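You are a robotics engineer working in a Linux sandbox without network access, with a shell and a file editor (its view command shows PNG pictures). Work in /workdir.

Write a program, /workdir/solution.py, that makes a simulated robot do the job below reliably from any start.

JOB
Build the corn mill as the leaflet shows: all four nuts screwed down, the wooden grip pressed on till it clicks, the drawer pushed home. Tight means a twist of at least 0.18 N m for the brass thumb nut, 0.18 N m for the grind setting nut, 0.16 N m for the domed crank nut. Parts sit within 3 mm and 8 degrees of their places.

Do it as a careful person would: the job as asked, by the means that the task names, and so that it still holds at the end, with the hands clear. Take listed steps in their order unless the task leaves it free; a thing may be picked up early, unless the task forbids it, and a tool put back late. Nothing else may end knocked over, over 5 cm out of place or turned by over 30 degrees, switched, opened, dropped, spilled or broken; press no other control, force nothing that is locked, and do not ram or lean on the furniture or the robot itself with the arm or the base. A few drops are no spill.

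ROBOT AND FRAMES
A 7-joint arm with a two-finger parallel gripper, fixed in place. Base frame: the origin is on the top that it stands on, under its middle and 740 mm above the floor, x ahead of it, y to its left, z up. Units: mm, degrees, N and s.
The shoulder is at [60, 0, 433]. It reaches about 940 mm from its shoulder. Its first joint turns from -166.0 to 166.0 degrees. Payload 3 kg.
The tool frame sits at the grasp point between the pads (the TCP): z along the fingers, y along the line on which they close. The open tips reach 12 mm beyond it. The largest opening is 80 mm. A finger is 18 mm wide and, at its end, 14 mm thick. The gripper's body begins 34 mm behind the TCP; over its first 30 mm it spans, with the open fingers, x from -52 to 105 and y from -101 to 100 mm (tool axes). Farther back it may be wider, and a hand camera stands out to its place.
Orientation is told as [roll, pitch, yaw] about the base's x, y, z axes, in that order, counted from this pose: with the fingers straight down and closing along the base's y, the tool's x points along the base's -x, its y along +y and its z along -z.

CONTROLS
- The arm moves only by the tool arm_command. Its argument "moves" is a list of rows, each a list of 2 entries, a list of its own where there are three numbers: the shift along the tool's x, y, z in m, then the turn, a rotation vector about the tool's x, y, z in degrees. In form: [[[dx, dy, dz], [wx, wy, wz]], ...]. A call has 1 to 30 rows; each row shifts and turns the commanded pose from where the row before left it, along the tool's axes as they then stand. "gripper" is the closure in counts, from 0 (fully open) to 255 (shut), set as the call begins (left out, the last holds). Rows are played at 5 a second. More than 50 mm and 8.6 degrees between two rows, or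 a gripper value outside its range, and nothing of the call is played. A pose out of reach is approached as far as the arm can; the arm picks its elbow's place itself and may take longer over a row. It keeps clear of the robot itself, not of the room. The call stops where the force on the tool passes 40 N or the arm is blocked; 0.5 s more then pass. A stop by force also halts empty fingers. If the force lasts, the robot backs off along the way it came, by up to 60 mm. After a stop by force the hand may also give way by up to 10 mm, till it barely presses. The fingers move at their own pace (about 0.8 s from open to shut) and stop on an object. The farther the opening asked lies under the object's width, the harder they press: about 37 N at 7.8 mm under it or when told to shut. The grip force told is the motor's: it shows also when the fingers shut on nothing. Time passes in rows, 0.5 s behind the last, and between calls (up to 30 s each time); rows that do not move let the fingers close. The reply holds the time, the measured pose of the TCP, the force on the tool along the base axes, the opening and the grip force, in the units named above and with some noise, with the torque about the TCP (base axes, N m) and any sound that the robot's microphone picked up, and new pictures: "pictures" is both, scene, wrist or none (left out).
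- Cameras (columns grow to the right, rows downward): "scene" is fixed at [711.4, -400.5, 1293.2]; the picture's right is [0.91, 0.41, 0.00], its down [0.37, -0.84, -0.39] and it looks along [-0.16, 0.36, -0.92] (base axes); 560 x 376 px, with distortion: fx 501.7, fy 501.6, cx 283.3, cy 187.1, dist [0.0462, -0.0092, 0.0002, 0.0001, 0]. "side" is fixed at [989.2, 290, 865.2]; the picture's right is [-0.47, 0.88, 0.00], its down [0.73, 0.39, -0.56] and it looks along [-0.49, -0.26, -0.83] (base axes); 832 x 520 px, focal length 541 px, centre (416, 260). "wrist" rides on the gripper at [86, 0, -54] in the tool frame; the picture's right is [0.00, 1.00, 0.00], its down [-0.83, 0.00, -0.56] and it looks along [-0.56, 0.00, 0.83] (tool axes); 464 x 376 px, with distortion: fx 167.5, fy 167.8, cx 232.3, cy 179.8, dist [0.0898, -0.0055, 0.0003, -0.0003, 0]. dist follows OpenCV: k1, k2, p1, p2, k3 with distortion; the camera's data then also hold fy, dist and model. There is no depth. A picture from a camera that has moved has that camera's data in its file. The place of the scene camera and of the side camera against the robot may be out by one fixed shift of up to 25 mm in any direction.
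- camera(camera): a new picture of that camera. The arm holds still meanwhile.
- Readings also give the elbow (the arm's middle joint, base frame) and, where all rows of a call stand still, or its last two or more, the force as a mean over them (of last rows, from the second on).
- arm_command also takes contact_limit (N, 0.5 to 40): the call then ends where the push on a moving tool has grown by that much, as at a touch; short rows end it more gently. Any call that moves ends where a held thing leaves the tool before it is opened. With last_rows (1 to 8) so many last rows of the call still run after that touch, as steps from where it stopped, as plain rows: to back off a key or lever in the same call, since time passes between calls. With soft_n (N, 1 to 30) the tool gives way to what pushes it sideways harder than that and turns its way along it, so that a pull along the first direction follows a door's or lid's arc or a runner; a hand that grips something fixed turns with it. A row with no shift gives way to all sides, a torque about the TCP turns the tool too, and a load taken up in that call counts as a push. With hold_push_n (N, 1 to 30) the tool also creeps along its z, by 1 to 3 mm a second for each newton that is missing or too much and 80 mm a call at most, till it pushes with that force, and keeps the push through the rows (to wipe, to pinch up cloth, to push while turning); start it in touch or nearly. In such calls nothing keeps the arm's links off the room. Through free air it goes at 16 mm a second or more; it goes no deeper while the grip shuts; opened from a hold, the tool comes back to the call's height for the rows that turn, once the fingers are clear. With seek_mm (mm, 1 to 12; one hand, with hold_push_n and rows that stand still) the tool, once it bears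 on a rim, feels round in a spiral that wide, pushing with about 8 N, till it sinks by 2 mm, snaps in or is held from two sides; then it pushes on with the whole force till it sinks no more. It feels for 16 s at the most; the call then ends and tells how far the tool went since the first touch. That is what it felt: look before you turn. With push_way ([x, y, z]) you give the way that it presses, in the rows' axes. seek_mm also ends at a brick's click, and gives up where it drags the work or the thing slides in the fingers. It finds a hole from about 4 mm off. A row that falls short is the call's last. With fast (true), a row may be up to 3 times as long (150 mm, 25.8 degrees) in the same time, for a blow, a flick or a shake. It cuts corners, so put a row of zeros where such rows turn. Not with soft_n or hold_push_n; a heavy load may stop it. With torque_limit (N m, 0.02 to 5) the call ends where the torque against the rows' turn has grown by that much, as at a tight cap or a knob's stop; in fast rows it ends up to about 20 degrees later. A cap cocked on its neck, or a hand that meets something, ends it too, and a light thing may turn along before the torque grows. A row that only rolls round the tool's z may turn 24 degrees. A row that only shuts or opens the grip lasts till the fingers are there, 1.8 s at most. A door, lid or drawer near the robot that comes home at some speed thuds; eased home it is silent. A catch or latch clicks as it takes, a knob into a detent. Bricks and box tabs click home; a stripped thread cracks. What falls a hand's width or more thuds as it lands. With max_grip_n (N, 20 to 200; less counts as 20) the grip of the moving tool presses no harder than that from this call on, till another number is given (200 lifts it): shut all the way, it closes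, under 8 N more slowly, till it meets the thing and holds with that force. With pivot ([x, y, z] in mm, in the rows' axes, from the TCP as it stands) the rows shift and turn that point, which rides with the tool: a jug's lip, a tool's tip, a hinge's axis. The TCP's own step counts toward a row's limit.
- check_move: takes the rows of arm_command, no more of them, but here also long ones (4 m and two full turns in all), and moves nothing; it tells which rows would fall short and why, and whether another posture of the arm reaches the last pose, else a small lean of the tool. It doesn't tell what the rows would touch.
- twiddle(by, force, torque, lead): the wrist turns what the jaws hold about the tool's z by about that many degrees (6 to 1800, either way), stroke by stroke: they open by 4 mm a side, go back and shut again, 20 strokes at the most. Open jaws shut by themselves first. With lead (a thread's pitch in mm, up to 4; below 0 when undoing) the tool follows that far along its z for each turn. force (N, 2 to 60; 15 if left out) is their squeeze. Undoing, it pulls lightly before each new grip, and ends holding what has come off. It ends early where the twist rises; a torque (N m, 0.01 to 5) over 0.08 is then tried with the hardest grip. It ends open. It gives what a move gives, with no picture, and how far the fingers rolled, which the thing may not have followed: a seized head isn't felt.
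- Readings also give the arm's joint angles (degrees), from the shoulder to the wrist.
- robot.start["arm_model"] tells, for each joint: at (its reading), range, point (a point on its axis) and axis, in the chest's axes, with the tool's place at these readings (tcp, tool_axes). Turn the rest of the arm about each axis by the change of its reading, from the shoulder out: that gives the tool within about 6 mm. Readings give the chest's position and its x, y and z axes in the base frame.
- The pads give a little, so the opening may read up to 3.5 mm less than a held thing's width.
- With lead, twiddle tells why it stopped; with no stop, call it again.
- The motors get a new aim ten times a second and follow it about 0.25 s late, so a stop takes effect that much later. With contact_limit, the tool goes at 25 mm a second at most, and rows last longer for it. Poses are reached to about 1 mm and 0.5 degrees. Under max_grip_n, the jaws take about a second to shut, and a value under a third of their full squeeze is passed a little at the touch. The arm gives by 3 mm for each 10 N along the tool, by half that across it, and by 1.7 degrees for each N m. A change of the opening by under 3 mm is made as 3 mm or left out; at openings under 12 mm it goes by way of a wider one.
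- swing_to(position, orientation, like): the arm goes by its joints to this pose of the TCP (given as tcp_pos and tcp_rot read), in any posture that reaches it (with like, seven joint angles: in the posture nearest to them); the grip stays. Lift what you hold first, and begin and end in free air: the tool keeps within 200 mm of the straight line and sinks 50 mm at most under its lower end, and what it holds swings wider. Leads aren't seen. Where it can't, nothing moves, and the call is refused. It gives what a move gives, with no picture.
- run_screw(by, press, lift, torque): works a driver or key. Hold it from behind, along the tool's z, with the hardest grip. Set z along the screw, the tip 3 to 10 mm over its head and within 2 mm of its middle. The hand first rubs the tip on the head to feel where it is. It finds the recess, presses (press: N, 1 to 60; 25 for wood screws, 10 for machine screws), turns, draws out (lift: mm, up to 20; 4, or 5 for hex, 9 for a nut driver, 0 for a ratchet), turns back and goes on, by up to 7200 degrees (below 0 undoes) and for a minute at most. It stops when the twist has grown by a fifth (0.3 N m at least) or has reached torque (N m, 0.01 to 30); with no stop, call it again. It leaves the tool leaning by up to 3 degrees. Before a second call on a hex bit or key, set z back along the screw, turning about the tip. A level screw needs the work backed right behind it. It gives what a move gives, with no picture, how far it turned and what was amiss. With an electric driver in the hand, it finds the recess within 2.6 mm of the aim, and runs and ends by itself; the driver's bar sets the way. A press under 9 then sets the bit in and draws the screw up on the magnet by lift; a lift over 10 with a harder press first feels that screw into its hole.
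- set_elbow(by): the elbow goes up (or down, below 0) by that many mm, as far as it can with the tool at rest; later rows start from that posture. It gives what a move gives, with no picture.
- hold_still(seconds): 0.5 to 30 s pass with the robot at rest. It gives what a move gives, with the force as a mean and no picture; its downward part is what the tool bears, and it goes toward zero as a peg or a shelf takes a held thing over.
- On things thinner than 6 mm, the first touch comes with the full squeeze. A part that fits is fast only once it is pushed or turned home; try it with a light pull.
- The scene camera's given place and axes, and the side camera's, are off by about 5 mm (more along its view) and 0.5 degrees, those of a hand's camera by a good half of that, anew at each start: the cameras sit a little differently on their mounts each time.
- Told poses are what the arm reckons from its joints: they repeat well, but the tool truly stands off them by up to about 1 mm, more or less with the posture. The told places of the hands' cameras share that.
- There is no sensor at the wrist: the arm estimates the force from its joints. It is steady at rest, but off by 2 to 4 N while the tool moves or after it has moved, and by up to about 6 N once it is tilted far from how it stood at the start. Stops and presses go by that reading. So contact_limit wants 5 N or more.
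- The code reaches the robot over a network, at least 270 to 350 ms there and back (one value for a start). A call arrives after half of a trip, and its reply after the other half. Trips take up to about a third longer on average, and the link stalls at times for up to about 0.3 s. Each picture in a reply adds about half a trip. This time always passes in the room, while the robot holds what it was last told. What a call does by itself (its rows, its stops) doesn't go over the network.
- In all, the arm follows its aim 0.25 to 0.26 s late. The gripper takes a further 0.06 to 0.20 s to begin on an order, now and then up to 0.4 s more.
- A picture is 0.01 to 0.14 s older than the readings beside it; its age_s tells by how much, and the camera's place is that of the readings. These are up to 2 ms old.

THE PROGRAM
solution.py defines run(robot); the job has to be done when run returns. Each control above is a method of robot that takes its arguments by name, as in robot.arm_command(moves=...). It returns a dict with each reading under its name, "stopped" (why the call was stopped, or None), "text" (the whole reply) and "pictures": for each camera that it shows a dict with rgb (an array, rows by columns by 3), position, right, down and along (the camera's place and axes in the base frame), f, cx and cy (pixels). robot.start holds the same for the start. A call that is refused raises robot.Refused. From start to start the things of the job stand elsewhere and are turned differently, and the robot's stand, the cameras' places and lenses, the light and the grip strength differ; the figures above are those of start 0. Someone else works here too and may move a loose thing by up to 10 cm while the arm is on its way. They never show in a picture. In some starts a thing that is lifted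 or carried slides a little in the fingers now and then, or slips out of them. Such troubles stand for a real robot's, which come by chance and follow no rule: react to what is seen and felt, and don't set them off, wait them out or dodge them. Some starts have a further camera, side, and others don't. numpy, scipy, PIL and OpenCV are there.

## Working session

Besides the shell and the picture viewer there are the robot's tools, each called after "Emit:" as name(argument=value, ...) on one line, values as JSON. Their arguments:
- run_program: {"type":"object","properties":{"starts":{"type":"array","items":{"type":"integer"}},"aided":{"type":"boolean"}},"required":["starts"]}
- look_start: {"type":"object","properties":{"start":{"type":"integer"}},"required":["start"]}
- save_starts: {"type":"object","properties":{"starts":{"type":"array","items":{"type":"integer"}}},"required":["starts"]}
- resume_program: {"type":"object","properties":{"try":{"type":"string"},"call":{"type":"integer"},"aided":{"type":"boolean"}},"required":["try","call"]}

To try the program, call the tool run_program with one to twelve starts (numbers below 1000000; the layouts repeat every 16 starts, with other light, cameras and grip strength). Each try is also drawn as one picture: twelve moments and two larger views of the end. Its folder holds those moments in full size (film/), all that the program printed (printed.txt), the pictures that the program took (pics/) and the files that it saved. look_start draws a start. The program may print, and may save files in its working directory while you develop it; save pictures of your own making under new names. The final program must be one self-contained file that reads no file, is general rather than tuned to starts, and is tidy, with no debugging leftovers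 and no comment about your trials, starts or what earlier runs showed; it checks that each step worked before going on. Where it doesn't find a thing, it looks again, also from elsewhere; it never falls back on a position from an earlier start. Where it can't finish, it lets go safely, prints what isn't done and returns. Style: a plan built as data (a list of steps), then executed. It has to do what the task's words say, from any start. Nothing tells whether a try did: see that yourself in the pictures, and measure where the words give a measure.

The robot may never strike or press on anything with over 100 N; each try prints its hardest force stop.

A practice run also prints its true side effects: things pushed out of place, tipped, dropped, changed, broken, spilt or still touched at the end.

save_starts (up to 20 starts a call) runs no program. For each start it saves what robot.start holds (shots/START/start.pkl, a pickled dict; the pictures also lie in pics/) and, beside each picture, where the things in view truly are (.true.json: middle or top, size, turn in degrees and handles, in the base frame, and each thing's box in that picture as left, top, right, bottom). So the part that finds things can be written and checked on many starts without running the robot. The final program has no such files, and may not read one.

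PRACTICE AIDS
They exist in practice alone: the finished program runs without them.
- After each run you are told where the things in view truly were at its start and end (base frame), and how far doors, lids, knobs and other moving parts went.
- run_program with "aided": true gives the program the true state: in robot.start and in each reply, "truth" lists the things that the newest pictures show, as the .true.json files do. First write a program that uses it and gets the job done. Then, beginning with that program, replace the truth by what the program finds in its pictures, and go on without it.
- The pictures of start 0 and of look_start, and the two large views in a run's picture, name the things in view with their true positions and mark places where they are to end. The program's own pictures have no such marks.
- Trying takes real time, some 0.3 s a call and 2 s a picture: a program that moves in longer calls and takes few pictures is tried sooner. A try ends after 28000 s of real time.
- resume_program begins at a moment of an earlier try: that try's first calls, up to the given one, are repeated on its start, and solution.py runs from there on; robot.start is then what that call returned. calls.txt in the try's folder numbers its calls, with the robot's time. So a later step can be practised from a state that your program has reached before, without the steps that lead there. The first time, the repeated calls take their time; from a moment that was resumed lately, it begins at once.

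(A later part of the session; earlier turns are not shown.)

```bash
cd /workdir; cat src/a_core.py src/b_hand.py src/c_shapes.py
```

```text
from collections.abc import Callable
from dataclasses import dataclass, field, replace
from functools import cache, cached_property
from itertools import combinations, islice, product

import cv2
import numpy as np
from scipy import fft
from scipy.optimize import linear_sum_assignment
from scipy.spatial import ConvexHull
from scipy.spatial.transform import Rotation

# ---------------------------------------------------------------- poses (4 x 4 matrices, mm and degrees)

FAR = 2000.0
UP = np.array([0.0, 0.0, 1.0])
DOWN = np.diag([-1.0, 1.0, -1.0, 1.0])


def pose(x=0.0, y=0.0, z=0.0, yaw=0.0, pitch=0.0, roll=0.0):
    matrix = np.eye(4)
    matrix[:3, :3] = Rotation.from_euler("xyz", [roll, pitch, yaw], degrees=True).as_matrix()
    matrix[:3, 3] = x, y, z
    return matrix


def twist(vector):
    """The pose of a shift (first three numbers) and a rotation vector (last three)."""
    matrix = np.eye(4)
    matrix[:3, :3] = Rotation.from_rotvec(vector[3:], degrees=True).as_matrix()
    matrix[:3, 3] = vector[:3]
    return matrix


def untwist(matrix):
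    return np.r_[matrix[:3, 3], Rotation.from_matrix(matrix[:3, :3]).as_rotvec(degrees=True)]


def inverse(matrix):
    return np.linalg.inv(matrix)


def apply(matrix, points):
    return np.asarray(points, float) @ matrix[:3, :3].T + matrix[:3, 3]


def heading(matrix):
    return np.degrees(np.arctan2(matrix[1, 0], matrix[0, 0]))


def lean(matrix):
    return np.degrees(np.arccos(np.clip(matrix[2, 2], -1, 1)))


def gap(a, b):
    """How far apart two poses are, seen from above."""
    return np.linalg.norm(a[:2, 3] - b[:2, 3])


def wrap(angle, period=360.0):
    return (angle + period / 2) % period - period / 2


def unit(vector):
    return vector / (np.linalg.norm(vector, axis=-1, keepdims=True) + 1e-9)


# ---------------------------------------------------------------- outline models

def rectangle(x0, x1, y0, y1):
    return [(x0, y0), (x1, y0), (x1, y1), (x0, y1)]


def regular(sides, radius, phase=0.0, at=(0.0, 0.0)):
    angles = np.radians(phase + np.arange(sides) * 360.0 / sides)
    return np.c_[np.cos(angles), np.sin(angles)] * radius + at


class Shape:
    """A thing's creases and round flanks, with the convex solids that can hide them."""

    def __init__(self, spacing=2.0):
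        self.spacing = spacing
        self.points, self.tangents = np.zeros((0, 3)), np.zeros((0, 3))
        self.flanks, self.balls, self.solids, self.hulls = [], [], [], []

    def add(self, points, tangents):
        self.points = np.vstack([self.points, points])
        self.tangents = np.vstack([self.tangents, np.broadcast_to(tangents, np.shape(points))])
        return self

    def shares(self, length):
        count = max(2, int(length / self.spacing + 0.37))
        return ((np.arange(count) + 0.5) / count)[:, None]

    def line(self, a, b):
        a, b = np.array(a, float), np.array(b, float)
        return self.add(a + self.shares(np.linalg.norm(b - a)) * (b - a), unit(b - a))

    def loop(self, corners, z):
        for a, b in zip(corners, np.roll(corners, -1, axis=0)):
            self.line((*a, z), (*b, z))
        return self

    def circle(self, radius, z, at=(0.0, 0.0)):
        angle = 2 * np.pi * self.shares(max(2 * np.pi * radius, 12 * self.spacing))
        cos, sin = np.cos(angle), np.sin(angle)
        return self.add(np.c_[at[0] + radius * cos, at[1] + radius * sin, 0 * cos + z], np.c_[-sin, cos, 0 * cos])

    def solid(self, corners):
        hull = ConvexHull(corners)
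        self.hulls.append(hull)
        self.solids.append(hull.equations[np.unique(hull.equations.round(4), axis=0, return_index=True)[1]])
        return self

    @cached_property
    def corners(self):
        return np.vstack([hull.points for hull in self.hulls])

    @cached_property
    def cloud(self):
        """Points spread over the solids' faces: closely on small solids, loosely on large ones."""
        clouds = []
        for hull in self.hulls:
            spacing, points = np.clip(np.sqrt(hull.area) / 45, 2.5, 9), []
            for a, b, c in hull.points[hull.simplices]:
                count = int(np.linalg.norm([a - b, b - c, c - a], axis=1).max() / spacing) + 1
                u, v = np.array(np.triu_indices(count + 1))[..., None] / count
                points.extend(a + u * (b - a) + (1 - v) * (c - a))
            points = np.array(points)
            points = points[np.argsort(-np.abs((points - points.mean(axis=0)) / np.ptp(points, axis=0)).sum(axis=1))]
            clouds.append(points[np.unique(np.round(points / spacing), axis=0, return_index=True)[1]])
        return np.vstack(clouds)

    def way_out(self, place, points, direction, margin):
        """How far the solids at that place, grown by the margin, must go in a direction to leave the points behind."""
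        across = unit(np.cross(direction, (1.0, 0.1, 0.0)))
        axes = np.array([across, np.cross(direction, across), direction])
        own, theirs = axes @ apply(place, self.corners).T, axes @ points.T
        near = (theirs > own.min(axis=1)[:, None] - 1.5 * margin).all(axis=0)
        near &= (theirs < own.max(axis=1)[:, None] + 1.5 * margin)[:2].all(axis=0)
        points, way = apply(inverse(place), points[near]), 0.0
        for planes in self.solids if near.any() else ():
            rate = 1e-9 - planes[:, :3] @ (direction @ place[:3, :3])
            bounds = (margin - planes[:, 3:] - planes[:, :3] @ points.T) / rate[:, None]
            enter, leave = bounds[rate < 0].max(axis=0), bounds[rate > 0].min(axis=0)
            way = leave[leave > enter].max(initial=way)
        return way

    def block(self, corners, z0, z1):
        return self.solid([(*corner, z) for corner in corners for z in (z0, z1)])

    def prism(self, corners, z0, z1):
        for corner in corners:
            self.line((*corner, z0), (*corner, z1))
        return self.loop(corners, z0).loop(corners, z1).block(corners, z0, z1)

    def lathe(self, profile, at=(0.0, 0.0), rims=(0, -1)):
        """A turned form, from (radius, z) pairs going up; rims lists the pairs that show as creases."""
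        for (r0, z0), (r1, z1) in zip(profile, profile[1:]):
            self.flanks.append((at, r0, z0, r1, z1))
            self.solid([(*c, z) for r, z in ((r0, z0), (r1, z1)) for c in regular(14, r, 0, at)])
        for index in rims:
            self.circle(*profile[index], at)
        return self

    def shell(self, profile, wall):
        """A hollow turned form, with a crease at the top of each piece."""
        for (r0, z0), (r1, z1) in zip(profile, profile[1:]):
            self.circle(r1, z1).flanks.append(((0.0, 0.0), r0, z0, r1, z1))
            section = (r0, z0), (r0 - wall, z0), (r1, z1), (r1 - wall, z1)
            for phase in range(0, 360, 30):
                self.solid([(*corner, z) for r, z in section for corner in regular(12, r, phase)[:2]])
        return self

    def ball(self, radius, z):
        self.balls.append((np.array([0.0, 0.0, z]), radius))
        rings = [(radius * np.cos(angle), z + radius * np.sin(angle)) for angle in np.radians([-70, -35, 0, 35, 70])]
        return self.solid([(*corner, height) for r, height in rings for corner in regular(10, r)])

    def edges(self, eye):
        """The creases, and the contours of flanks and balls as seen from the eye."""
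        points, tangents = [self.points], [self.tangents]
        for centre, radius in self.balls:
            sight, share = unit(eye - centre), radius / np.linalg.norm(eye - centre)
            across = unit(np.cross(sight, (0.01, 0.02, 1.0)))
            angle = 2 * np.pi * self.shares(2 * np.pi * radius)
            spokes = np.cos(angle) * across + np.sin(angle) * np.cross(sight, across)
            points.append(centre + radius * (share * sight + np.sqrt(max(1 - share ** 2, 0)) * spokes))
            tangents.append(np.cross(sight, spokes))
        for at, r0, z0, r1, z1 in self.flanks:
            towards = eye[:2] - at
            cosine = (r0 + (r1 - r0) * (eye[2] - z0) / (z1 - z0)) / (np.linalg.norm(towards) + 1e-9)
            for side in (-1, 1) if abs(cosine) < 0.97 else ():
                angle = np.arctan2(towards[1], towards[0]) + side * np.arccos(cosine)
                a, b = (np.array([at[0] + r * np.cos(angle), at[1] + r * np.sin(angle), z])
                        for r, z in ((r0, z0), (r1, z1)))
                points.append(a + self.shares(np.hypot(r1 - r0, z1 - z0)) * (b - a))
                tangents.append(np.broadcast_to(unit(b - a), points[-1].shape))
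        return np.vstack(points), np.vstack(tangents)

    def cuts(self, points, eye, margin):
        """The share of each point's way to the eye that lies behind the solids, grown by the margin."""
        share = np.zeros(len(points))
        for planes in self.solids:
            start = points @ planes[:, :3].T + planes[:, 3] - margin
            end = eye @ planes[:, :3].T + planes[:, 3] - margin
            crossing = start / np.where(np.abs(start - end) < 1e-9, 1e-9, start - end)
            enter = np.where(start > 0, np.where(end > 0, 2.0, crossing), 0.0).max(axis=1)
            leave = np.where((start <= 0) & (end > 0), crossing, 1.0).min(axis=1)
            share = np.maximum(share, leave * (enter < leave))
        return share

    def hides(self, points, eye, margin=-0.25):
        return self.cuts(points, eye, margin) > 0


# ---------------------------------------------------------------- pictures

class View:
    """A picture with its camera; a hand camera's view also knows where the tool stood."""

    def __init__(self, picture, tool=None, opening=None):
        self.rgb = np.asarray(picture["rgb"])
        self.image = cv2.GaussianBlur(self.rgb.astype(np.float32), (0, 0), 0.6)
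        axes = np.array([picture["right"], picture["down"], picture["along"]], float).T
        self.told = np.eye(4)
        self.told[:3, :3] = Rotation.from_matrix(axes).as_matrix()
        self.told[:3, 3] = picture["position"]
        self.focal = np.array([picture["f"], picture.get("fy", picture["f"])])
        self.centre = np.array([picture["cx"], picture["cy"]])
        self.dist = np.array(picture.get("dist", np.zeros(5)), float)
        self.tool, self.opening = tool, opening
        self.camera = self.told
        self.depth = np.full(self.rgb.shape[:2], FAR)
        self.change = np.zeros(self.rgb.shape[:2], np.float32)
        darkest = self.image.min(axis=2)
        white = self.image[darkest >= np.percentile(darkest, 85)].mean(axis=0)
        self.tint = np.float32(np.log((self.image + 10) / (white + 10)) @ [[1, 0, 0], [-1, -1, 1], [0, 1, 0]])

    @cached_property
    def calm(self):
        """Near 1 where the picture is plain, near 0 on edges."""
        logs = np.log(self.image + 25)
        return 1 / (1 + (cv2.Sobel(logs, -1, 1, 0) ** 2 + cv2.Sobel(logs, -1, 0, 1) ** 2).sum(axis=2) / 0.36)

    def compare(self, earlier):
        """Notes how much each pixel has changed (0 to 1) since an earlier view from the same place."""
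        now, before = np.log(self.image + 25), np.log(earlier.image + 25)
        now -= np.median(now - before, axis=(0, 1))
        beyond = np.maximum(now - cv2.dilate(before, None), cv2.erode(before, None) - now).clip(0).sum(axis=2)
        self.change = np.where(earlier.depth < FAR, 0.25, beyond ** 2 / (beyond ** 2 + 0.3 ** 2)).astype(np.float32)
        return self

    def correct(self, mount):
        self.camera = self.told @ mount
        return self

    def pixels(self, local):
        """The pixels of points given in the camera's own axes."""
        depth = np.maximum(local[..., 2], 1.0)
        x, y = np.clip(local[..., 0] / depth, -2, 2), np.clip(local[..., 1] / depth, -2, 2)
        k1, k2, p1, p2, k3 = self.dist
        r2 = x * x + y * y
        gain = 1 + r2 * (k1 + r2 * (k2 + r2 * k3))
        bent = np.stack([x * gain + 2 * p1 * x * y + p2 * (r2 + 2 * x * x),
                         y * gain + p1 * (r2 + 2 * y * y) + 2 * p2 * x * y], axis=-1)
        return bent * self.focal + self.centre

    def project(self, points):
        return self.pixels(apply(inverse(self.camera), points))

    def inside(self, pixels, border=3):
        height, width = self.rgb.shape[:2]
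        return ((pixels >= border) & (pixels <= (width - 1 - border, height - 1 - border))).all(axis=-1)

    def sample(self, pixels, image=None):
        pixels = pixels.astype(np.float32)
        return cv2.remap(self.image if image is None else image, pixels[..., 0], pixels[..., 1],
                         cv2.INTER_CUBIC, borderMode=cv2.BORDER_REPLICATE)

    def covers(self, others):
        """The things that may stand in the line of sight: the given ones, and the hand."""
        hand_parts = () if self.tool is None else (PALM_COVER, fingers(round(self.opening)))
        return [*others, *((shape, self.tool) for shape in hand_parts)]

    def mask(self, others=()):
        """Notes how deep each pixel sees before it meets the hand or one of the others."""
        height, width = self.rgb.shape[:2]
        pixels = np.dstack(np.meshgrid(np.arange(2.0, width, 4), np.arange(2.0, height, 4)))
        rays = cv2.undistortPoints(((pixels - self.centre) / self.focal).reshape(-1, 1, 2), np.eye(3), self.dist)
        far = apply(self.camera, FAR * np.c_[rays[:, 0], np.ones(len(rays))])
        cut = np.zeros(len(far))
        for other, there in self.covers(others):
            back = inverse(there)
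            cut = np.maximum(cut, other.cuts(apply(back, far), apply(back, self.camera[:3, 3]), 2.0))
        cut = cv2.resize(cut.reshape(pixels.shape[:2]), (width, height), interpolation=cv2.INTER_NEAREST)
        self.depth = FAR * (1 - cv2.dilate(cut, np.ones((5, 5))))
        return self

    def sees(self, points):
        """The points' pixels, and which of them are in plain sight."""
        local = apply(inverse(self.camera), points)
        pixels = self.pixels(local)
        inside = self.inside(pixels)
        column, row = np.moveaxis(pixels * inside[..., None], -1, 0).astype(int)
        return pixels, inside & (local[..., 2] > 30) & (local[..., 2] < self.depth[row, column] + 6)

    def distance(self, place):
        return np.linalg.norm(self.camera[:3, 3] - place[:3, 3])

    def outline(self, shape, place, others=()):
        """The shape's visible edge points (in its own axes), their pixels and their normals."""
        eye = self.camera[:3, 3]
        own_eye = apply(inverse(place), eye)
        points, tangents = shape.edges(own_eye)
        world = apply(place, points)
        pixels = self.project(world)
        along = self.project(apply(place, points + 0.5 * tangents)) - pixels
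        keep = self.inside(pixels) & ~shape.hides(points, own_eye)
        keep &= (world - eye) @ self.camera[:3, 2] > 20
        for other, there in self.covers(others):
            back = inverse(there)
            keep &= ~other.hides(apply(back, world), apply(back, eye), 0.8)
        return np.flatnonzero(keep), points[keep], pixels[keep], unit(along[keep]) @ [[0, 1], [-1, 0]]

    def find_edges(self, pixels, normals, reach):
        """How far along each normal the nearest clear edge lies, and how clear it is (0 to 1)."""
        steps = np.arange(-np.ceil(2 * reach) - 2, np.ceil(2 * reach) + 2.5) / 2
        profile = self.sample(pixels[:, None] + steps[:, None] * normals[:, None])
        slope = np.linalg.norm(profile[:, 2:] - profile[:, :-2], axis=2)
        before, middle, after = slope[:, :-2], slope[:, 1:-1], slope[:, 2:]
        peaks = (middle >= before) & (middle > after)
        merit = peaks * np.sqrt(middle) * np.exp(-(steps[2:-2] / reach) ** 2)
        rows, best = np.arange(len(pixels)), merit.argmax(axis=1)
        before, middle, after = before[rows, best], middle[rows, best], after[rows, best]
        offset = steps[2:-2][best] + 0.25 * (before - after) / np.minimum(before - 2 * middle + after, -1e-6)
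        found = peaks[rows, best]
        return np.where(found, offset, 0.0), found * middle ** 2 / (middle ** 2 + 8.0 ** 2)


# ---------------------------------------------------------------- the hand, in the tool's axes

@cache
def fingers(opening):
    shape = Shape()
    for side in (-1, 1):
        def level(z, inner, outer, half):
            return [(x, side * (opening / 2 + y), z) for x in (-half, half) for y in (inner, outer)]
        shape.solid(level(12.5, -0.5, 14.5, 9.5) + level(-10, -0.5, 18, 9.5))
        shape.solid(level(-6, 2, 18, 9.5) + level(-40, 6, 28, 11))
    return shape


def palm_shape():
    """The gripper's body with the box on its one side, the camera on its other, and the wrist."""
    bar = [(17, 96, -33.5), (19, 101, -55), (24, 103, -80), (32, 103, -100), (32, 103, -130)]
    shape = Shape().solid([(sx * x, sy * y, z) for x, y, z in bar for sx in (-1, 1) for sy in (-1, 1)])
    shape.block(rectangle(-53, -20, -25, 25), -100, -41).block(rectangle(75, 107, -20, 20), -100, -48)
    return shape.block(rectangle(20, 90, -18, 18), -110, -70).block(regular(8, 62), -280, -110)


PALM = palm_shape()
PALM_COVER = Shape().block(rectangle(-32, 32, -104, 104), -90, -37)


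# ---------------------------------------------------------------- the kit

BOARD, STUD_X, CRANK_LENGTH = 8.0, 83.1, 104.5
FLOORS = (0.0, BOARD, 80.0, 91.5, 108.5)  # the table, the kit's boards, the mill's plate and socket, the hopper's wings
STOREYS = (4.0, 84.0, 109.0)  # the floors, as far as a picture from afar tells them apart


def body_shape():
    """Origin on the table under the spindle; the drawer's opening faces -y."""
    shape = Shape(3.0)
    shape.prism(rectangle(-98.3, 98.3, -65.9, 65.9), 74.5, 80)
    shape.prism(rectangle(-99.8, 99.8, -84.8, 75.1), 0, 11)
    shape.prism(rectangle(-80.7, 80.7, -65, 65), 12, 74.5)
    slot = [(-45.4, -65, 12), (-45.4, -65, 58), (45.4, -65, 58), (45.4, -65, 12)]
    for a, b in zip(slot, slot[1:]):
        shape.line(a, b)
    shape.spacing = 1.5
    shape.lathe([(39.3, 80), (39.3, 91.5)]).loop(regular(6, 32.0, 30), 91.5)
    for x in (-STUD_X, STUD_X):
        shape.lathe([(12.9, 80), (10, 87), (10, 103.6)], (x, 0)).lathe([(2.5, 103.6), (2.5, 125)], (x, 0), (-1,))
    shape.lathe([(4.9, 82), (4.9, 167)], rims=(-1,)).prism(regular(4, 5.0, 45), 167, 176.5)
    return shape.lathe([(2.9, 176.5), (2.9, 191.5)], rims=(-1,))


def drawer_shape():
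    """Origin under the middle of the front panel's inner face; the box runs along +y."""
    shape = Shape(2.5).prism(rectangle(-43.6, 43.6, 0, 116), 0, 43).loop(rectangle(-38.9, 38.9, 0, 110.5), 43)
    return shape.prism(rectangle(-49, 49, -8, 0), 0, 44.5)


def spring_shape():
    return Shape(1.5).lathe([(8.6, 1.2), (8.6, 14.8)]).circle(5.6, 1.2).circle(5.6, 14.8)


def ring_shape():
    shape = Shape(2.0).loop(regular(6, 30, 30), 0.5).loop(regular(6, 29.2, 30), 23.7).circle(19.8, 23.7)
    for corner in regular(6, 30, 30):
        shape.line((*corner, 1), (*corner, 23))
    return shape.circle(19.8, 0.5).block(regular(6, 30, 30), 0.5, 23)


def hopper_shape():
    shape = Shape(2.0).shell([(22, 5.5), (45.8, 28.4), (45.8, 41.8)], 2.0).circle(43.4, 41.8)
    shape.block(regular(12, 22), 1, 5.5)
    for side in (-1, 1):
        shape.prism(rectangle(side * 31, side * 96, -11.9, 11.9), 0, 4.5).circle(3.6, 4.5, (side * STUD_X, 0))
    return shape


def crank_shape():
    """Origin under the square hole; the arm runs along +x."""
    shape = Shape(1.5).lathe([(12.7, 0), (12.7, 11.5)]).loop(regular(4, 5.1, 45), 11.5)
    shape.prism(rectangle(11, CRANK_LENGTH - 8, -6.9, 6.9), 1.2, 9.6)
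    end = (CRANK_LENGTH, 0)
    return shape.lathe([(11, 1), (11, 9.6)], end).lathe([(4, 9.6), (4, 27)], end, (-1,))


def nut_shape(bore, collar, collar_height, head, height):
    shape = Shape(1.5).lathe([(collar, 0), (collar, collar_height)], rims=(0,)).circle(bore, 0)
    return shape.lathe([(head, collar_height), (head, height)]).circle(bore, height)


def domed_nut_shape():
    shape = Shape(1.5).lathe([(7.7, 0), (7.7, 3.5)], rims=(0,)).circle(3.1, 0)
    return shape.lathe([(11.5, 3.5), (11.5, 14.8)], rims=(0,)).ball(10.8, 12.5)


def grip_shape():
    return Shape(1.5).lathe([(9.2, 0), (9.8, 6.2), (14.9, 21.6)], rims=(0,)).ball(14.5, 25.7)


def leaflet_shape():
    """Origin under the middle of the lower edge; the sheet leans back towards +y."""
    shape = Shape(6.0).solid([(x, y, z) for x in (-210, 210) for y, z in ((0, 0), (0, 4), (150, 264), (195, 0))])
    for side in (-210, 210):
        shape.line((side, 0, 4), (side, 150, 264))
    return shape.line((-210, 0, 4), (210, 0, 4)).line((-200, 50, 90.7), (200, 50, 90.7))


def spots(radius, z):
    return [(*corner, z) for corner in regular(8, radius, 10)]


@dataclass(frozen=True, eq=False)
class Kind:
    """What a part looks like. The tint is log red/green, log blue/green and log green/white, at the probes."""
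    name: str
    shape: Shape
    probes: list
    tint: tuple
    tint_spread: tuple = (0.06, 0.07, 0.3)
    period: float = 0.0  # the turn after which it looks the same; 0 for a round part
    laid_out: float = BOARD  # the height at which it stands in the kit
    tumbles: tuple = ()  # the ways other than upright in which it can lie, as (pitch, roll)
    two_faced: bool = False  # whether it is the same upside down

    @cached_property
    def middle(self):
        return (self.shape.corners.min(axis=0) + self.shape.corners.max(axis=0)) / 2

    @cached_property
    def size(self):
        return np.ptp(self.shape.corners, axis=0).max()

    def foot(self, place):
        return apply(place, self.shape.corners)[:, 2].min()

    def rests(self, floor, propped=()):
        """Its poses on a level floor, and those in which it is propped up by the given angles."""
        angles = [(0, 0), *self.tumbles, *((pitch, 0) for pitch in propped)]
        turns = [pose(pitch=pitch, roll=roll) @ pose(*-self.middle) for pitch, roll in angles]
        return [pose(z=floor - self.foot(turn)) @ turn for turn in turns]

    def upright(self, place, floor):
        """The pose in which it would stand on that floor, with its middle over the same spot."""
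        return pose(*apply(place, self.middle)[:2], floor, heading(place)) @ pose(*-self.middle[:2])

    def face_up(self, place):
        flipped = place @ pose(*self.middle, pitch=180) @ pose(*-self.middle)
        return flipped if self.two_faced and lean(place) > 90 else place

    def slack(self, across, up=0.0, tip=0.0, turn=4.0):
        return np.array([across, across, up, tip, tip, turn if self.period else 0.0])


BODY = Kind("body", body_shape(), [(x, y, 80) for x in (-60, -45, 45, 60) for y in (-50, -25, 25, 50)],
            (-0.1, -0.02, -1.05), (0.07, 0.07, 0.45), 360, 0.0)
LEAFLET = Kind("leaflet", leaflet_shape(), [(x, y, 4 + 1.73 * y) for x in range(-200, 201, 25) for y in (5, 12)],
               (0, 0, -0.15), (0.07, 0.07, 0.35), 360, 0.0)
DRAWER = Kind("drawer", drawer_shape(), [(x, y, 30) for x in (-30, 0, 30) for y in (15, 45, 75, 100)],
              (0.26, -0.37, -0.9), (0.08, 0.12, 0.35), 360)
SPRING = Kind("spring", spring_shape(), spots(5, 8),
              (0.01, 0, -0.65), (0.06, 0.07, 0.4), tumbles=((90, 0),), two_faced=True)
RING = Kind("ring burr", ring_shape(), spots(23, 20),
            (0, 0.01, -0.7), (0.06, 0.07, 0.5), 60, tumbles=((90, 0),), two_faced=True)
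CONE = Kind("cone burr", Shape(1.5).lathe([(16.6, 0), (9.1, 23), (9.1, 54)]).circle(5.3, 54),
            spots(7, 12) + spots(6, 35), (0.03, -0.01, -0.8), tumbles=((98, 0),))
HOPPER = Kind("hopper", hopper_shape(), spots(36, 28) + [(x, 0, 4) for x in (-70, -60, 60, 70)],
              (1.05, -0.09, -1.45), (0.3, 0.15, 0.5), 180, 14.0)
THUMB_NUT = Kind("thumb nut", nut_shape(3.1, 6, 5.5, 12.3, 16.2), spots(8, 12),
                 (0.21, -0.8, -0.8), (0.12, 0.25, 0.9), tumbles=((90, 0), (180, 0)))
GRIND_NUT = Kind("grind nut", nut_shape(5, 9.8, 4, 20.3, 15.2), spots(13, 12),
                 (0.02, 0.04, -1.4), (0.07, 0.08, 0.4), tumbles=((90, 0), (180, 0)))
CRANK = Kind("crank", crank_shape(), [(x, 0, 7) for x in range(15, 100, 10)],
             (-0.05, 0, -0.9), (0.07, 0.07, 0.4), 360, 18.0, tumbles=((0, 92), (0, -92)))
DOMED_NUT = Kind("domed nut", domed_nut_shape(), spots(4, 15),
                 (0.02, -0.02, -0.45), tumbles=((90, 0), (150, 0)))
GRIP = Kind("wooden grip", grip_shape(), spots(7, 24),
            (0.24, -0.37, -0.5), (0.06, 0.11, 0.35), tumbles=((77, 0),))
```

```bash
cd /workdir; cat src/d_fit.py src/d_gfind.py
```

```text
# ---------------------------------------------------------------- fitting outlines to pictures

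def fit(views, shape, place, slack, reaches=(4, 3, 2, 2, 1.5, 1.5), others=(), mount=None):
    """Pulls the shape's outline onto the pictures' edges.

    slack gives, for the shape's three shifts and three turns, how far each may be off (0 holds it).
    With a mount, the hand camera's seat is fitted too. Returns the place, the share of the outline
    that lies on edges, and the mount."""
    slack = np.r_[slack, np.zeros(6) if mount is None else (4, 4, 4, 0.6, 0.6, 0.6)]
    free = np.flatnonzero(slack)
    nudges = [twist(np.eye(6)[index % 6] * 1e-3) for index in free]
    start, moved, support = (place, mount), np.zeros(12), 0.0
    for reach in reaches:
        slopes, offsets, clarity = [], [], []
        for view in views:
            if mount is not None:
                view.correct(mount)
            _, points, pixels, normals = view.outline(shape, place, others)
            if len(points) < 8:
                continue
            seen = inverse(view.camera) @ place
            shifted = [seen @ nudge if index < 6 else inverse(nudge) @ seen for index, nudge in zip(free, nudges)]
            slopes.append(np.array([((view.pixels(apply(matrix, points)) - pixels) * normals).sum(axis=1) * 1e3
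                                    for matrix in shifted]).T)
            offset, clear = view.find_edges(pixels, normals, reach)
            offsets.append(offset)
            clarity.append(clear)
        if not slopes:
            return place, 0.0, mount
        slopes, offsets, clarity = np.vstack(slopes), np.hstack(offsets), np.hstack(clarity)
        step, stiffness = np.zeros(len(free)), 1.0 / slack[free] ** 2
        for _ in range(5):
            weight = clarity / (1 + ((offsets - slopes @ step) / (0.35 * reach)) ** 2) ** 2
            step = np.linalg.solve(slopes.T @ (slopes * weight[:, None]) + np.diag(stiffness),
                                   slopes.T @ (weight * offsets) - stiffness * moved[free])
        moved[free] += step
        place = start[0] @ twist(moved[:6])
        mount = None if mount is None else start[1] @ twist(moved[6:])
        support = float(np.mean(clarity * (np.abs(offsets - slopes @ step) < 0.8)))
    return place, support, mount


def hunt(views, shape, starts, slack, others=(), rounds=3):
    """The best fit from the starts, begun anew close by for as long as that betters it, as (support, place)."""
    best = -1.0, None
    for _ in range(rounds + 1):
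        place, support, _ = max((fit(views, shape, start, slack, others=others) for start in starts),
                                key=lambda result: result[1])
        if support < best[0] + 0.015:
            break
        best = support, place
        starts = [place @ twist(sign * step) for step in np.diag(slack) if step.any() for sign in (-1, 1)]
    return best


def hunt_along(views, shape, place, direction, slack, others=()):
    """The best fit at the place or, where that is clearly better, some way off it in that direction."""
    there = hunt(views, shape, [place], slack, others)
    beyond = hunt(views, shape, [pose(*direction * way) @ place for way in (4, 8, 12, 16)], slack, others)
    return there if there[0] + 0.07 > beyond[0] else beyond


# ---------------------------------------------------------------- searching pictures for a part

def likeness(kind, tint):
    return 1 / (1 + (((tint - kind.tint) / kind.tint_spread) ** 2).sum(axis=-1) / 6) ** 2


def probed(view, kind, place, image):
    """The image's values on the part, where the view shows it."""
    pixels, seen = view.sees(apply(place, [kind.probes]))
    return view.sample(pixels, image)[seen]


def showing(views, kind, place):
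    """The views that show the part, the nearest first."""
    views = [view for view in views if view.sees(apply(place, kind.probes))[1].mean() > 0.5]
    return sorted(views, key=lambda view: view.distance(place))


def colour_match(views, kind, place):
    tints = [np.median(probed(view, kind, place, view.tint), axis=0) for view in showing(views, kind, place)]
    return float(likeness(kind, np.median(tints, axis=0))) if tints else 0.0


def newness(views, kind, place):
    changes = [probed(view, kind, place, view.change).mean() for view in showing(views, kind, place)]
    return float(np.sum(changes) / (len(changes) + 0.5))


def standing_out(views, kind, place):
    """How free of edges the pictures are just round the part's outline (0 to 1)."""
    calm = []
    for view in views:
        local = apply(inverse(view.camera) @ place, kind.shape.corners)
        outline = cv2.convexHull(np.int32(view.pixels(local).round()))
        inner, outer = (cv2.polylines(cv2.fillConvexPoly(np.zeros(view.depth.shape, np.uint8), outline, 1),
                                      [outline], True, 1, width) for width in (4, 10))
        calm.extend(view.calm[(outer > inner) & (view.depth > local[:, 2].min())])
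    return float(np.mean(calm)) if calm else 0.0


def best_first(pairs):
    return sorted(pairs, key=lambda pair: -pair[0])


class Search:
    """Looks for parts in a square of the table, in all the given views at once."""

    def __init__(self, views, middle, half, cell=2.0, others=()):
        self.views, self.cell, self.others, self.layers = [view.mask(others) for view in views], cell, others, {}
        self.steps = cell * np.arange(fft.next_fast_len(int(2 * half / cell)))
        self.corner = np.array(middle[:2], float) - self.steps[-1] / 2
        x, y = np.meshgrid(*(2 * [np.linspace(-1, 1, len(self.steps))]))
        self.odds = np.clip(3.7 - 3 * np.hypot(x, y), 0, 1)
        relief = np.zeros(self.odds.shape)
        for shape, place in others:
            points = apply(place, shape.cloud)
            np.maximum.at(relief, self.cell_of(points), points[:, 2])
        self.relief = cv2.dilate(relief, np.ones((2 * int(6 / cell) + 1,) * 2))

    def cell_of(self, points):
        cells = np.round((points[..., :2] - self.corner) / self.cell).astype(int)
        return tuple(np.clip(cells, 0, len(self.steps) - 1).T[::-1])

    def layer(self, height):
        """The views laid onto a level plane: the edges' doubled angles (as a spectrum), the tints and the change."""
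        if height not in self.layers:
            x, y = np.meshgrid(self.corner[0] + self.steps, self.corner[1] + self.steps)
            grid = np.dstack([x, y, 0 * x + height])
            edges, tints, change, weights = 0j * x, 0 * grid, 0 * x, 0 * x + 1e-9
            for view in self.views:
                local, (pixels, seen) = apply(inverse(view.camera), grid), view.sees(grid)
                fineness = np.minimum(view.focal[0] / np.maximum(local[..., 2], 1), 1.0)
                steepness = np.clip((view.camera[2, 3] - height) / np.linalg.norm(local, axis=2), 0, 1)
                weight = seen * (fineness * steepness) ** 2
                flat = view.sample(pixels, np.log(view.image + 25))
                slope = cv2.Sobel(flat, -1, 1, 0) + 1j * cv2.Sobel(flat, -1, 0, 1)
                edges += weight * (slope ** 2).sum(axis=2) / ((np.abs(slope) ** 2).sum(axis=2) + 0.36)
                tints += weight[..., None] * view.sample(pixels, view.tint)
                change += weight * view.sample(pixels, view.change)
                weights += weight
            self.layers[height] = (fft.fft2(np.complex64(edges / (weights + 0.03))), tints / weights[..., None],
                                   change / (weights + 0.03))
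        return self.layers[height]

    def pattern(self, places, values):
        image = np.zeros((len(self.steps),) * 2, np.complex64)
        cells = places / self.cell
        np.add.at(image, (np.round(cells.imag).astype(int), np.round(cells.real).astype(int)), values)
        return np.conj(fft.fft2(image))

    def guesses(self, kind, rest, count):
        """Where the outline and the colour of a part that rests that way match best from above, as (score, place)."""
        eye = apply(inverse(rest), FAR * UP)
        points, tangents = kind.shape.edges(eye)
        keep = (np.abs(tangents @ rest[2, :3]) < 0.5) & ~kind.shape.hides(points, eye, -1.0)
        points, tangents, probes = apply(rest, points[keep]), tangents[keep] @ rest[:3, :3].T, apply(rest, kind.probes)
        places, normals, levels = points[:, :2] @ (1, 1j), tangents[:, :2] @ (1j, -1), 8 * np.round(points[:, 2] / 8)
        _, tints, change = self.layer(8 * np.round(probes[:, 2].mean() / 8))
        colours = fft.fft2(np.float32(likeness(kind, tints) + 1.5 * change))
        odds = self.odds * (np.abs(self.relief - kind.foot(rest)) < 19)
        period = kind.period if abs(rest[2, 2]) > 0.99 else 360
        yaws = np.arange(0, period or 1, np.degrees(min(2.5 * self.cell / np.abs(places).max(), 0.4)))
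        scores = []
        for turn in np.exp(1j * np.radians(yaws)):
            spectrum = colours * self.pattern(probes[:, :2] @ (1, 1j) * turn, 0.4 / len(probes))
            for level in np.unique(levels):
                mine = levels == level
                spectrum += self.layer(level)[0] * self.pattern(places[mine] * turn,
                                                                (normals[mine] * turn) ** 2 / len(places))
            scores.append(cv2.GaussianBlur(fft.ifft2(spectrum).real, (0, 0), 0.7) * odds)
        scores, apart = np.array(scores), int(12 / self.cell)
        for _ in range(count):
            index, row, column = np.unravel_index(scores.argmax(), scores.shape)
            if scores.max() > 0:
                yield scores.max(), pose(*self.corner + self.steps[[column, row]], 0, yaws[index]) @ rest
            alike = np.abs(wrap(yaws - yaws[index], period or 360)) < 40
            scores[alike, max(row - apart, 0):row + apart + 1, max(column - apart, 0):column + apart + 1] = -1

    def weigh(self, kind, place, slack):
        """Fits a guess to the nearest views that show it; returns its merit and its place."""
        views = showing(self.views, kind, place)[:4]
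        if not views:
            return 0.0, place
        scale = max(1.0, views[0].focal[0] / views[0].distance(place))
        place, support, _ = fit(views, kind.shape, place, slack, np.array([4, 3, 2, 1.5]) * scale, self.others)
        looks = (0.3 + 0.7 * colour_match(views, kind, place)) * standing_out(views, kind, place)
        witnesses = (len(views) / min(len(self.views), 4)) ** 0.3
        return support * looks * witnesses * self.odds[self.cell_of(place[:3, 3])], place

    def find(self, kind, count):
        """(merit, place) pairs for a part that stands as it was laid out, the best first."""
        guesses = self.guesses(kind, pose(z=kind.laid_out), count)
        return best_first(self.weigh(kind, place, kind.slack(6)) for _, place in guesses)

    def find_stray(self, kind, count, propped=()):
        """(merit, place) pairs for a part that may lie in any way, on the table or on the mill."""
        rests = [rest for floor in STOREYS if floor < self.relief.max() + 19 for rest in kind.rests(floor, propped)]
        guesses = best_first(guess for rest in rests for guess in self.guesses(kind, rest, count))
        return best_first(self.weigh(kind, place, kind.slack(5, 5, 10)) for _, place in guesses[:30])
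```

```bash
cd /workdir; cat src/e_arm.py src/f_bench.py
```

```text
# ---------------------------------------------------------------- the arm

SHOULDER = np.array([60.0, 0.0])
CROSSING_HEIGHT = 260.0


class Trouble(Exception):
    """Something did not go as it should."""


def hand(point, yaw, pitch=0.0, roll=0.0):
    """The tool's pose with the fingers down. At yaw 0 they close along y and the camera looks towards +x."""
    return pose(*point, yaw, pitch, roll) @ DOWN


def raised(matrix, height):
    return pose(z=height) @ matrix


def backed(tool, way):
    return tool @ pose(z=-way)


def tilt(tool):
    return lean(tool @ DOWN)


def bearing(point):
    return np.degrees(np.arctan2(point[1] - SHOULDER[1], point[0] - SHOULDER[0]))


def to_polar(tool):
    """Distance and bearing from the shoulder, height, the wrist's turn, and the tilt as a rotation vector."""
    azimuth = bearing(tool[:3, 3])
    turn = Rotation.from_matrix((pose(yaw=-azimuth) @ tool @ DOWN)[:3, :3])
    _, _, z, w = turn.as_quat()
    spin = wrap(np.degrees(2 * np.arctan2(z, w)) - 60) + 60
    leaning = (turn * Rotation.from_euler("z", -spin, degrees=True)).as_rotvec(degrees=True)
    return np.array([np.linalg.norm(tool[:2, 3] - SHOULDER), azimuth, tool[2, 3], spin, *leaning[:2]])


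def from_polar(polar):
    distance, azimuth, height, spin, tilt_x, tilt_y = polar
    return pose(*SHOULDER, 0, azimuth) @ twist([distance, 0, height, tilt_x, tilt_y, 0]) @ pose(yaw=spin) @ DOWN


def strain(tool):
    """How awkward a pose is for the arm: by its tilt, the wrist's distance and the wrist's turn."""
    distance = np.linalg.norm(backed(tool, 210)[:2, 3] - SHOULDER)
    spin = abs(to_polar(tool)[3] - 45)
    return (tilt(tool) + 0.02 * abs(distance - 480) + max(abs(distance - 480) - 280, 0)
            + 0.03 * spin + max(spin - 140, 0))


def line_path(start, end, step=30.0, turn=7.0):
    """Poses along the straight line, one for each row."""
    rotation = untwist(inverse(start) @ end)[3:]
    shift = end[:3, 3] - start[:3, 3]
    count = int(np.ceil(max(np.linalg.norm(shift) / step, np.linalg.norm(rotation) / turn, 1e-6)))
    return [pose(*shift * share) @ start @ twist(np.r_[0, 0, 0, rotation * share])
            for share in np.arange(1, count + 1) / count]


def arc_path(start, end, step=42.0, turn=7.5):
    """Poses on a way round the robot's foot, with the wrist turning the way that its joint allows."""
    a, b = to_polar(start), to_polar(end)
    change = b - a
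    length = np.linalg.norm([change[0], np.radians(change[1]) * max(a[0], b[0]), change[2]])
    angle = np.linalg.norm([change[1] + change[3], *change[4:]]) + 0.3 * abs(change[1])
    count = int(np.ceil(max(length / step, angle / turn, 1e-6)))
    return [from_polar(a + change * share) for share in np.arange(1, count + 1) / count]


def above(tool):
    """The pose over the given one from which the hand can cross the table."""
    polar = to_polar(tool)
    polar[0], polar[2] = np.clip(polar[0], 330, 700), max(polar[2], CROSSING_HEIGHT)
    return from_polar(polar)


def route(start, end):
    return line_path(start, above(start)) + arc_path(above(start), above(end)) + line_path(above(end), end)


def rows_of(start, path):
    """The rows for a path, and the pose that they end at. The robot takes shifts in whole tenths of a mm."""
    rows = []
    for end in path:
        step = untwist(inverse(start) @ end)
        shift, turn = step[:3].round(1), step[3:].round(2)
        rows.append([(shift / 1000).tolist(), turn.tolist()])
        start = start @ twist(np.r_[shift, turn])
    return rows, start


def nearest_on(path, tool):
    fine = [between for a, b in zip(path, path[1:]) for between in line_path(a, b, 0.1)]
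    return min(fine, key=lambda between: np.linalg.norm(between[:3, 3] - tool[:3, 3]))


def closure(opening):
    return int(round(255 * (1 - opening / 80)))


class Arm:
    """Keeps track of the commanded pose (aim) and the measured one (tool)."""

    def __init__(self, robot):
        self.robot, self.snapped = robot, False
        self.read(robot.start)
        self.aim = self.tool

    def read(self, reply):
        self.reply = reply
        roll, pitch, yaw = reply["tcp_rot"]
        self.tool = hand(reply["tcp_pos"], yaw, pitch, roll)
        self.opening = reply["gripper_width"]
        self.snapped |= "snap" in str(reply.get("heard"))

    def call(self, control, **arguments):
        """Runs a control that moves the arm in its own way."""
        self.read(getattr(self.robot, control)(**arguments))
        self.aim = self.tool
        return self.reply

    def follow(self, path, **options):
        """Plays the poses as rows; tells whether the arm got through them."""
        for first in range(0, len(path), 30):
            piece = path[first:first + 30]
            start, (rows, self.aim) = self.aim, rows_of(self.aim, piece)
            self.read(self.robot.arm_command(moves=rows, **options))
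            if self.reply["stopped"] or "out of reach" in self.reply["text"]:
                on_line = "on the row's line" in self.reply["text"]
                self.aim = nearest_on([start, *piece], self.tool) if on_line else self.tool
                return False
        if "hold_push_n" in options or "soft_n" in options:
            self.aim = self.tool
        return True

    def line(self, end, step=30.0, turn=7.0, rest=0, **options):
        return self.follow(line_path(self.aim, end, step, turn) + [end] * rest, **options)

    def move(self, path, tolerance=10.0, **options):
        """Follows a path through free air and comes to rest at its end."""
        if not self.follow(path + path[-1:], **options):
            if self.reply["stopped"] or np.linalg.norm(untwist(inverse(self.tool) @ path[-1])) > tolerance:
                raise Trouble(f"the arm did not get there ({self.reply['stopped'] or 'out of reach'})")
        note("landed", (self.tool[:3, 3] - path[-1][:3, 3]).round(1), change(path[-1], self.tool)[3:])
        self.aim = self.tool

    def go(self, end, **options):
        self.move(line_path(self.aim, end), **options)

    def travel(self, end, **options):
        self.move(route(self.aim, end), **options)

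    def reaches(self, *paths):
        """Whether the arm could follow the paths, one after the other."""
        share = 30 // len(paths)
        rows, _ = rows_of(self.aim, [tool for path in paths for tool in path[::-len(path) // share][::-1]])
        try:
            return "every row is in reach" in self.robot.check_move(moves=rows)["text"]
        except self.robot.Refused:
            return False

    def unwind(self):
        """Gives the arm a plain posture again where its upper arm has come to be twisted."""
        if abs(self.reply["joint angles"][2]) > 60:
            azimuth = bearing(self.aim[:3, 3])
            self.go(above(self.aim), tolerance=FAR)
            self.move(arc_path(self.aim, from_polar([540, azimuth, 380, 45, 0, 0])), tolerance=40)
            self.call("set_elbow", by=120)
            self.call("swing_to", position=self.reply["tcp_pos"], orientation=self.reply["tcp_rot"],
                      like=[azimuth, 0, 0, 125, 0, 35, -45])

    def jaws(self, opening):
        self.follow([self.aim], gripper=closure(opening))

    def rolling(self, angle, lead):
        """A path that waits for the jaws, then rolls about the tool's axis as a screw of that lead does."""
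        shares = np.linspace(0, 1, int(np.ceil(abs(angle) / 23.5)) + 1)
        return [self.aim @ pose(z=lead * angle * share / 360, yaw=angle * share) for share in shares]


# ---------------------------------------------------------------- what is known of the table

KIT = (HOPPER, DRAWER, CRANK, CONE, RING, GRIND_NUT, GRIP, THUMB_NUT, THUMB_NUT, SPRING, DOMED_NUT)


@dataclass(eq=False)
class Part:
    kind: Kind
    place: np.ndarray
    fitted: bool = False
    lost: bool = False  # whether its place is only a guess
    stray: bool = False  # whether it has left the place where it was laid out
    views: list = field(default_factory=list)  # the close views of it as it lies now

    @property
    def middle(self):
        return pose(*apply(self.place, self.kind.middle))


def overlap(a, b):
    """Whether the two parts would take up the same room."""
    return any(one.kind.shape.way_out(one.place, apply(other.place, other.kind.probes), UP, 2.0) > 0
               for one, other in ((a, b), (b, a)))


def share_out(kinds, found):
    """Gives each of the kinds a spot of its own from the (merit, part) pairs, with the most merit in all."""
    spots, table = [], {}
    for merit, part in best_first(found):
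        spot = next((spot for spot in spots if overlap(spot, part)), part)
        if spot is part:
            spots.append(part)
        table.setdefault((part.kind, spot), (merit, part))
    merits = np.reshape([table.get((kind, spot), [0])[0] for kind in kinds for spot in spots], (len(kinds), len(spots)))
    pairs = [(kinds[row], spots[column]) for row, column in zip(*linear_sum_assignment(merits, maximize=True))]
    return [table[pair] for pair in pairs if pair in table]


def spots_between(parts):
    """Bare places on the kit's boards: half way between two parts, and clear of the pegs and rests under them."""
    pairs = [(a.middle, b.middle) for a, b in combinations(parts, 2) if 70 < gap(a.middle, b.middle) < 190]
    spots = [pose(*(a[:2, 3] + b[:2, 3]) / 2, BOARD) for a, b in pairs]
    return [spot for spot in spots
            if all(gap(spot, part.middle) > (32 if part.kind.laid_out == BOARD else 80) for part in parts)]


class Bench:
    """The mill, the leaflet and the parts, as the cameras have shown them."""

    def __init__(self, arm):
        self.arm, self.mount = arm, np.eye(4)
        self.mill, self.parts, self.first_views, self.spots = None, [], [], []

    def others(self, *but):
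        return [(part.kind.shape, part.place) for part in self.parts if part not in but and not part.lost]

    def look(self):
        picture = self.arm.robot.camera(camera="wrist")["pictures"]["wrist"]
        return View(picture, self.arm.tool, self.arm.opening).correct(self.mount)

    def look_from(self, tool):
        self.arm.move(arc_path(self.arm.aim, tool), tolerance=FAR, gripper=0)
        return self.look()

    def find_mill(self):
        """Picks the mill out of the fixed cameras' pictures, and makes sure of it from above."""
        pictures = self.arm.robot.start["pictures"]
        guesses = [guess for name in ("scene", "side") if name in pictures
                   for guess in Search([View(pictures[name])], (350, -150), 750, 5.0).find(BODY, count=6)]
        for _, guess in best_first(guesses)[:6]:
            self.arm.travel(above(hand([*guess[:2, 3], 320], bearing(guess[:2, 3]))), gripper=0)
            found = Search([self.look()], guess[:2, 3], 250, 3.0).find(BODY, count=4)
            note("mill", [round(merit, 2) for merit, _ in found])
            if found and found[0][0] > 0.13:
                return found[0][1]
        raise Trouble("the mill's body is not to be seen")

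    def survey(self):
        """Finds the mill, tunes the hand camera on it from four sides, and finds the rest."""
        guess = self.find_mill()
        outward = heading(guess) + 180 * (abs(wrap(heading(guess) - bearing(guess[:2, 3]))) > 90)
        views = [self.look_from(hand([*guess[:2, 3], 225], outward + turn)) for turn in (-90, 0, 85, 165)]
        fits = [fit(views, BODY.shape, guess @ pose(yaw=turn), (5, 5, 0, 0, 0, 3),
                    (8, 8, 6, 6, 4, 4, 3, 2, 2, 1.5, 1.5), mount=np.eye(4)) for turn in (0, 180)]
        place, support, self.mount = max(fits, key=lambda result: result[1])
        note("calibration", show(place), [round(result[1], 2) for result in fits], untwist(self.mount).round(2))
        if support < 0.3:
            raise Trouble("the mill's body does not look as it should")
        self.mill = Part(BODY, place, fitted=True)
        self.parts = [self.mill]
        views = [view.correct(self.mount) for view in views]
        self.find_leaflet(views)
        views += self.side_views(150, 0)
        self.take_stock(views)
        laid_out = [part for part in self.parts if part.kind in KIT and not part.lost]
        self.first_views = [view.mask([(part.kind.shape, part.place) for part in laid_out]) for view in views]
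        self.spots = spots_between(laid_out)

    def side_views(self, x, turn):
        """Pictures of the table from that far out on both sides of the mill."""
        sides = sorted(apply(self.mill.place, [[(x, -10, 230), (x, -110, 230)], [(-x, -110, 230), (-x, -10, 230)]]),
                       key=lambda points: np.linalg.norm(points[0, :2]))
        return [self.look_from(hand(point, bearing(point) + spin + turn))
                for points, spin in zip(sides, (180, 0)) for point in points]

    def find_leaflet(self, views):
        for merit, place in Search(views, self.mill.place[:2, 3], 480, 5.0, self.others()).find(LEAFLET, count=8):
            if (inverse(place) @ self.mill.place)[1, 3] > 0:
                place = place @ pose(yaw=180)
            note("leaflet", round(merit, 2), show(inverse(self.mill.place) @ place))
            if merit > 0.17:
                self.parts.append(Part(LEAFLET, place))
                return

    def take_stock(self, views):
        """Finds the parts of the kit in the views; those that do not show count as lost."""
        missing = list(KIT)
        for least in (0.3, 0.24):
            search = Search(views, self.mill.place[:2, 3], 500, 2.0, self.others())
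            found = [(merit, Part(kind, place)) for kind in dict.fromkeys(missing)
                     for merit, place in search.find(kind, count=4 if kind.period else 12)]
            found = [pair for pair in found if not any(overlap(pair[1], other) for other in self.parts)]
            for merit, part in share_out(missing, found):
                if merit > least:
                    note("found", part.kind.name, round(merit, 2), versus(part))
                    missing.remove(part.kind)
                    self.parts.append(part)
        self.parts += [Part(kind, self.mill.place, lost=True) for kind in missing]

    def cloud(self, near, *but, reach=300):
        """Points on the things round a place."""
        points = np.vstack([apply(place, shape.cloud) for shape, place in self.others(*but)])
        return points[np.linalg.norm(points[:, :2] - near[:2, 3], axis=1) < reach]

    def close_views(self, point):
        """Pictures of a place from three sides, from as low as the hand can turn over it."""
        arm, polar = self.arm, to_polar(hand(point[:3, 3] + 55 * UP, 0))
        polar[0] = np.clip(polar[0], 290, 730)
        tools = [from_polar(np.r_[polar[:3], spin, 0, 0]) for spin in np.linspace(-60, 160, 17)]
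        points = self.cloud(point)
        rise = max(rise_over(hand_bodies(tool, 80), points) for tool in tools)
        tools = [raised(tool, rise) for tool in tools[::8 if to_polar(arm.aim)[3] < 50 else -8]]
        if gap(arm.aim, tools[0]) > 5 or tilt(arm.aim) > 5 or arm.aim[2, 3] < tools[0][2, 3] - 5:
            arm.travel(tools[0], tolerance=FAR)
        return [self.look_from(tool) for tool in tools]

    def make_out(self, part):
        """Works out from a part's close views how it lies near its place; returns (support, place)."""
        kind, others = part.kind, self.others(part)
        search = Search(part.views, part.middle[:2, 3], 45 + kind.size, 1.5, others)
        found = search.find_stray(kind, 3, propped=(25, 55)) + [search.weigh(kind, part.place, kind.slack(5, 5, 10))]
        found, fits = best_first(found), []
        for merit, start in found[:5]:
            if merit >= 0.6 * found[0][0]:
                support, place = hunt(part.views, kind.shape, [start], kind.slack(3, 3, 10, 6), others, 2)
                lies_flat = any(abs(lean(place) - lean(rest)) < 8 for rest in kind.rests(0)[1:])
                fits.append((support + 0.05 * lies_flat, support, kind.face_up(place)))
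        place = best_first(fits)[0][2]
        starts = [kind.upright(place, floor) for floor in {*FLOORS, kind.laid_out} if abs(floor - kind.foot(place)) < 10]
        if starts:
            support, place = hunt(part.views, kind.shape, starts, kind.slack(3), others)
            fits.append((support + 0.08, support, place))
        _, support, place = best_first(fits)[0]
        note("make out", kind.name, round(found[0][0], 2), [(round(f[1], 2), round(lean(f[2]))) for f in fits], "col", round(colour_match(part.views, kind, place), 2), show(place), versus(Part(kind, place)))
        return support * (colour_match(part.views, kind, place) > 0.1), place

    def examine(self, part):
        """Looks closely at where a part is thought to be; tells whether it is there."""
        part.lost = part.stray = True
        part.views = self.close_views(raised(part.middle, max(part.kind.size / 2 - 25, 0)))
        support, place = self.make_out(part)
        if support > 0.45:
            part.place, part.lost = place, False
        return not part.lost

    def rummage(self, part):
        """Looks for a lost part where the table has changed since the survey, and then from other places."""
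        kind, tried = part.kind, []
        for sweep in (None, (120, -40), (170, 20)):
            self.arm.go(above(self.arm.aim), tolerance=FAR)
            views = (self.side_views(*sweep) if sweep else
                     [self.look_from(view.tool).compare(view) for view in self.first_views])
            found = Search(views, self.mill.place[:2, 3], 500, 2.0, self.others()).find_stray(kind, 8)
            found = [((merit + 0.15) * (0.2 + newness(views, kind, place)), Part(kind, place)) for merit, place in found]
            note("rummage", [(round(m, 2), p.middle[:3, 3].round().tolist()) for m, p in best_first(found)[:6]])
            allowed = len(tried) + 4
            for _, guess in best_first(found):
                if len(tried) < allowed and all(gap(guess.middle, other) > 30 for other in tried):
                    tried.append(guess.middle)
                    part.place = guess.place
                    if self.examine(part):
                        return
        raise Trouble(f"the {kind.name} is not to be seen")

    def loose(self, kind):
        """A part of that kind that is not fitted yet: one that has gone astray, or the one nearest to the mill."""
        part = min((part for part in self.parts if part.kind is kind and not part.fitted),
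                   key=lambda part: (not part.stray, part.lost, gap(part.place, self.mill.place)))
        if part.lost:
            self.rummage(part)
        return part

    def sight(self, part):
        """Measures a loose part once more as the hand comes near it."""
        kind, others = part.kind, self.others(part)
        view = self.look()
        part.views.append(view)
        slack = kind.slack(4) if lean(part.place) < 0.01 else kind.slack(2, 2, 4)
        _, place = hunt(part.views, kind.shape, [part.place], slack, others)
        support, _ = hunt([view], kind.shape, [place], kind.slack(1, turn=1), others, 0)
        note("sight", kind.name, round(support, 2), change(part.place, place), versus(Part(kind, place)))
        if support < (0.25 if part.stray else 0.4):
            part.lost = part.stray = True
            raise Trouble(f"the {kind.name} is no longer where it was")
        part.place = place

    def sight_mill(self, view):
        """Follows the mill, with all that is on it, to where the view shows it."""
        others, slack = self.others(self.mill), BODY.slack(2, turn=1)
        place, support, _ = fit([view], BODY.shape, self.mill.place, slack, others=others)
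        note("sight mill", round(support, 2), change(self.mill.place, place), versus(Part(BODY, place)))
        if support < 0.3:
            found = Search([view], place[:2, 3], 250, 3.0).find(BODY, count=4)
            starts = [pose(*guess[:2, 3], 0, heading(place) + wrap(heading(guess) - heading(place), 180))
                      for _, guess in found]
            support, place = hunt([view], BODY.shape, [place, *starts], BODY.slack(4, turn=2), others)
        if support >= 0.3:
            shift = place @ inverse(self.mill.place)
            for part in self.parts:
                if part.fitted:
                    part.place = shift @ part.place
```

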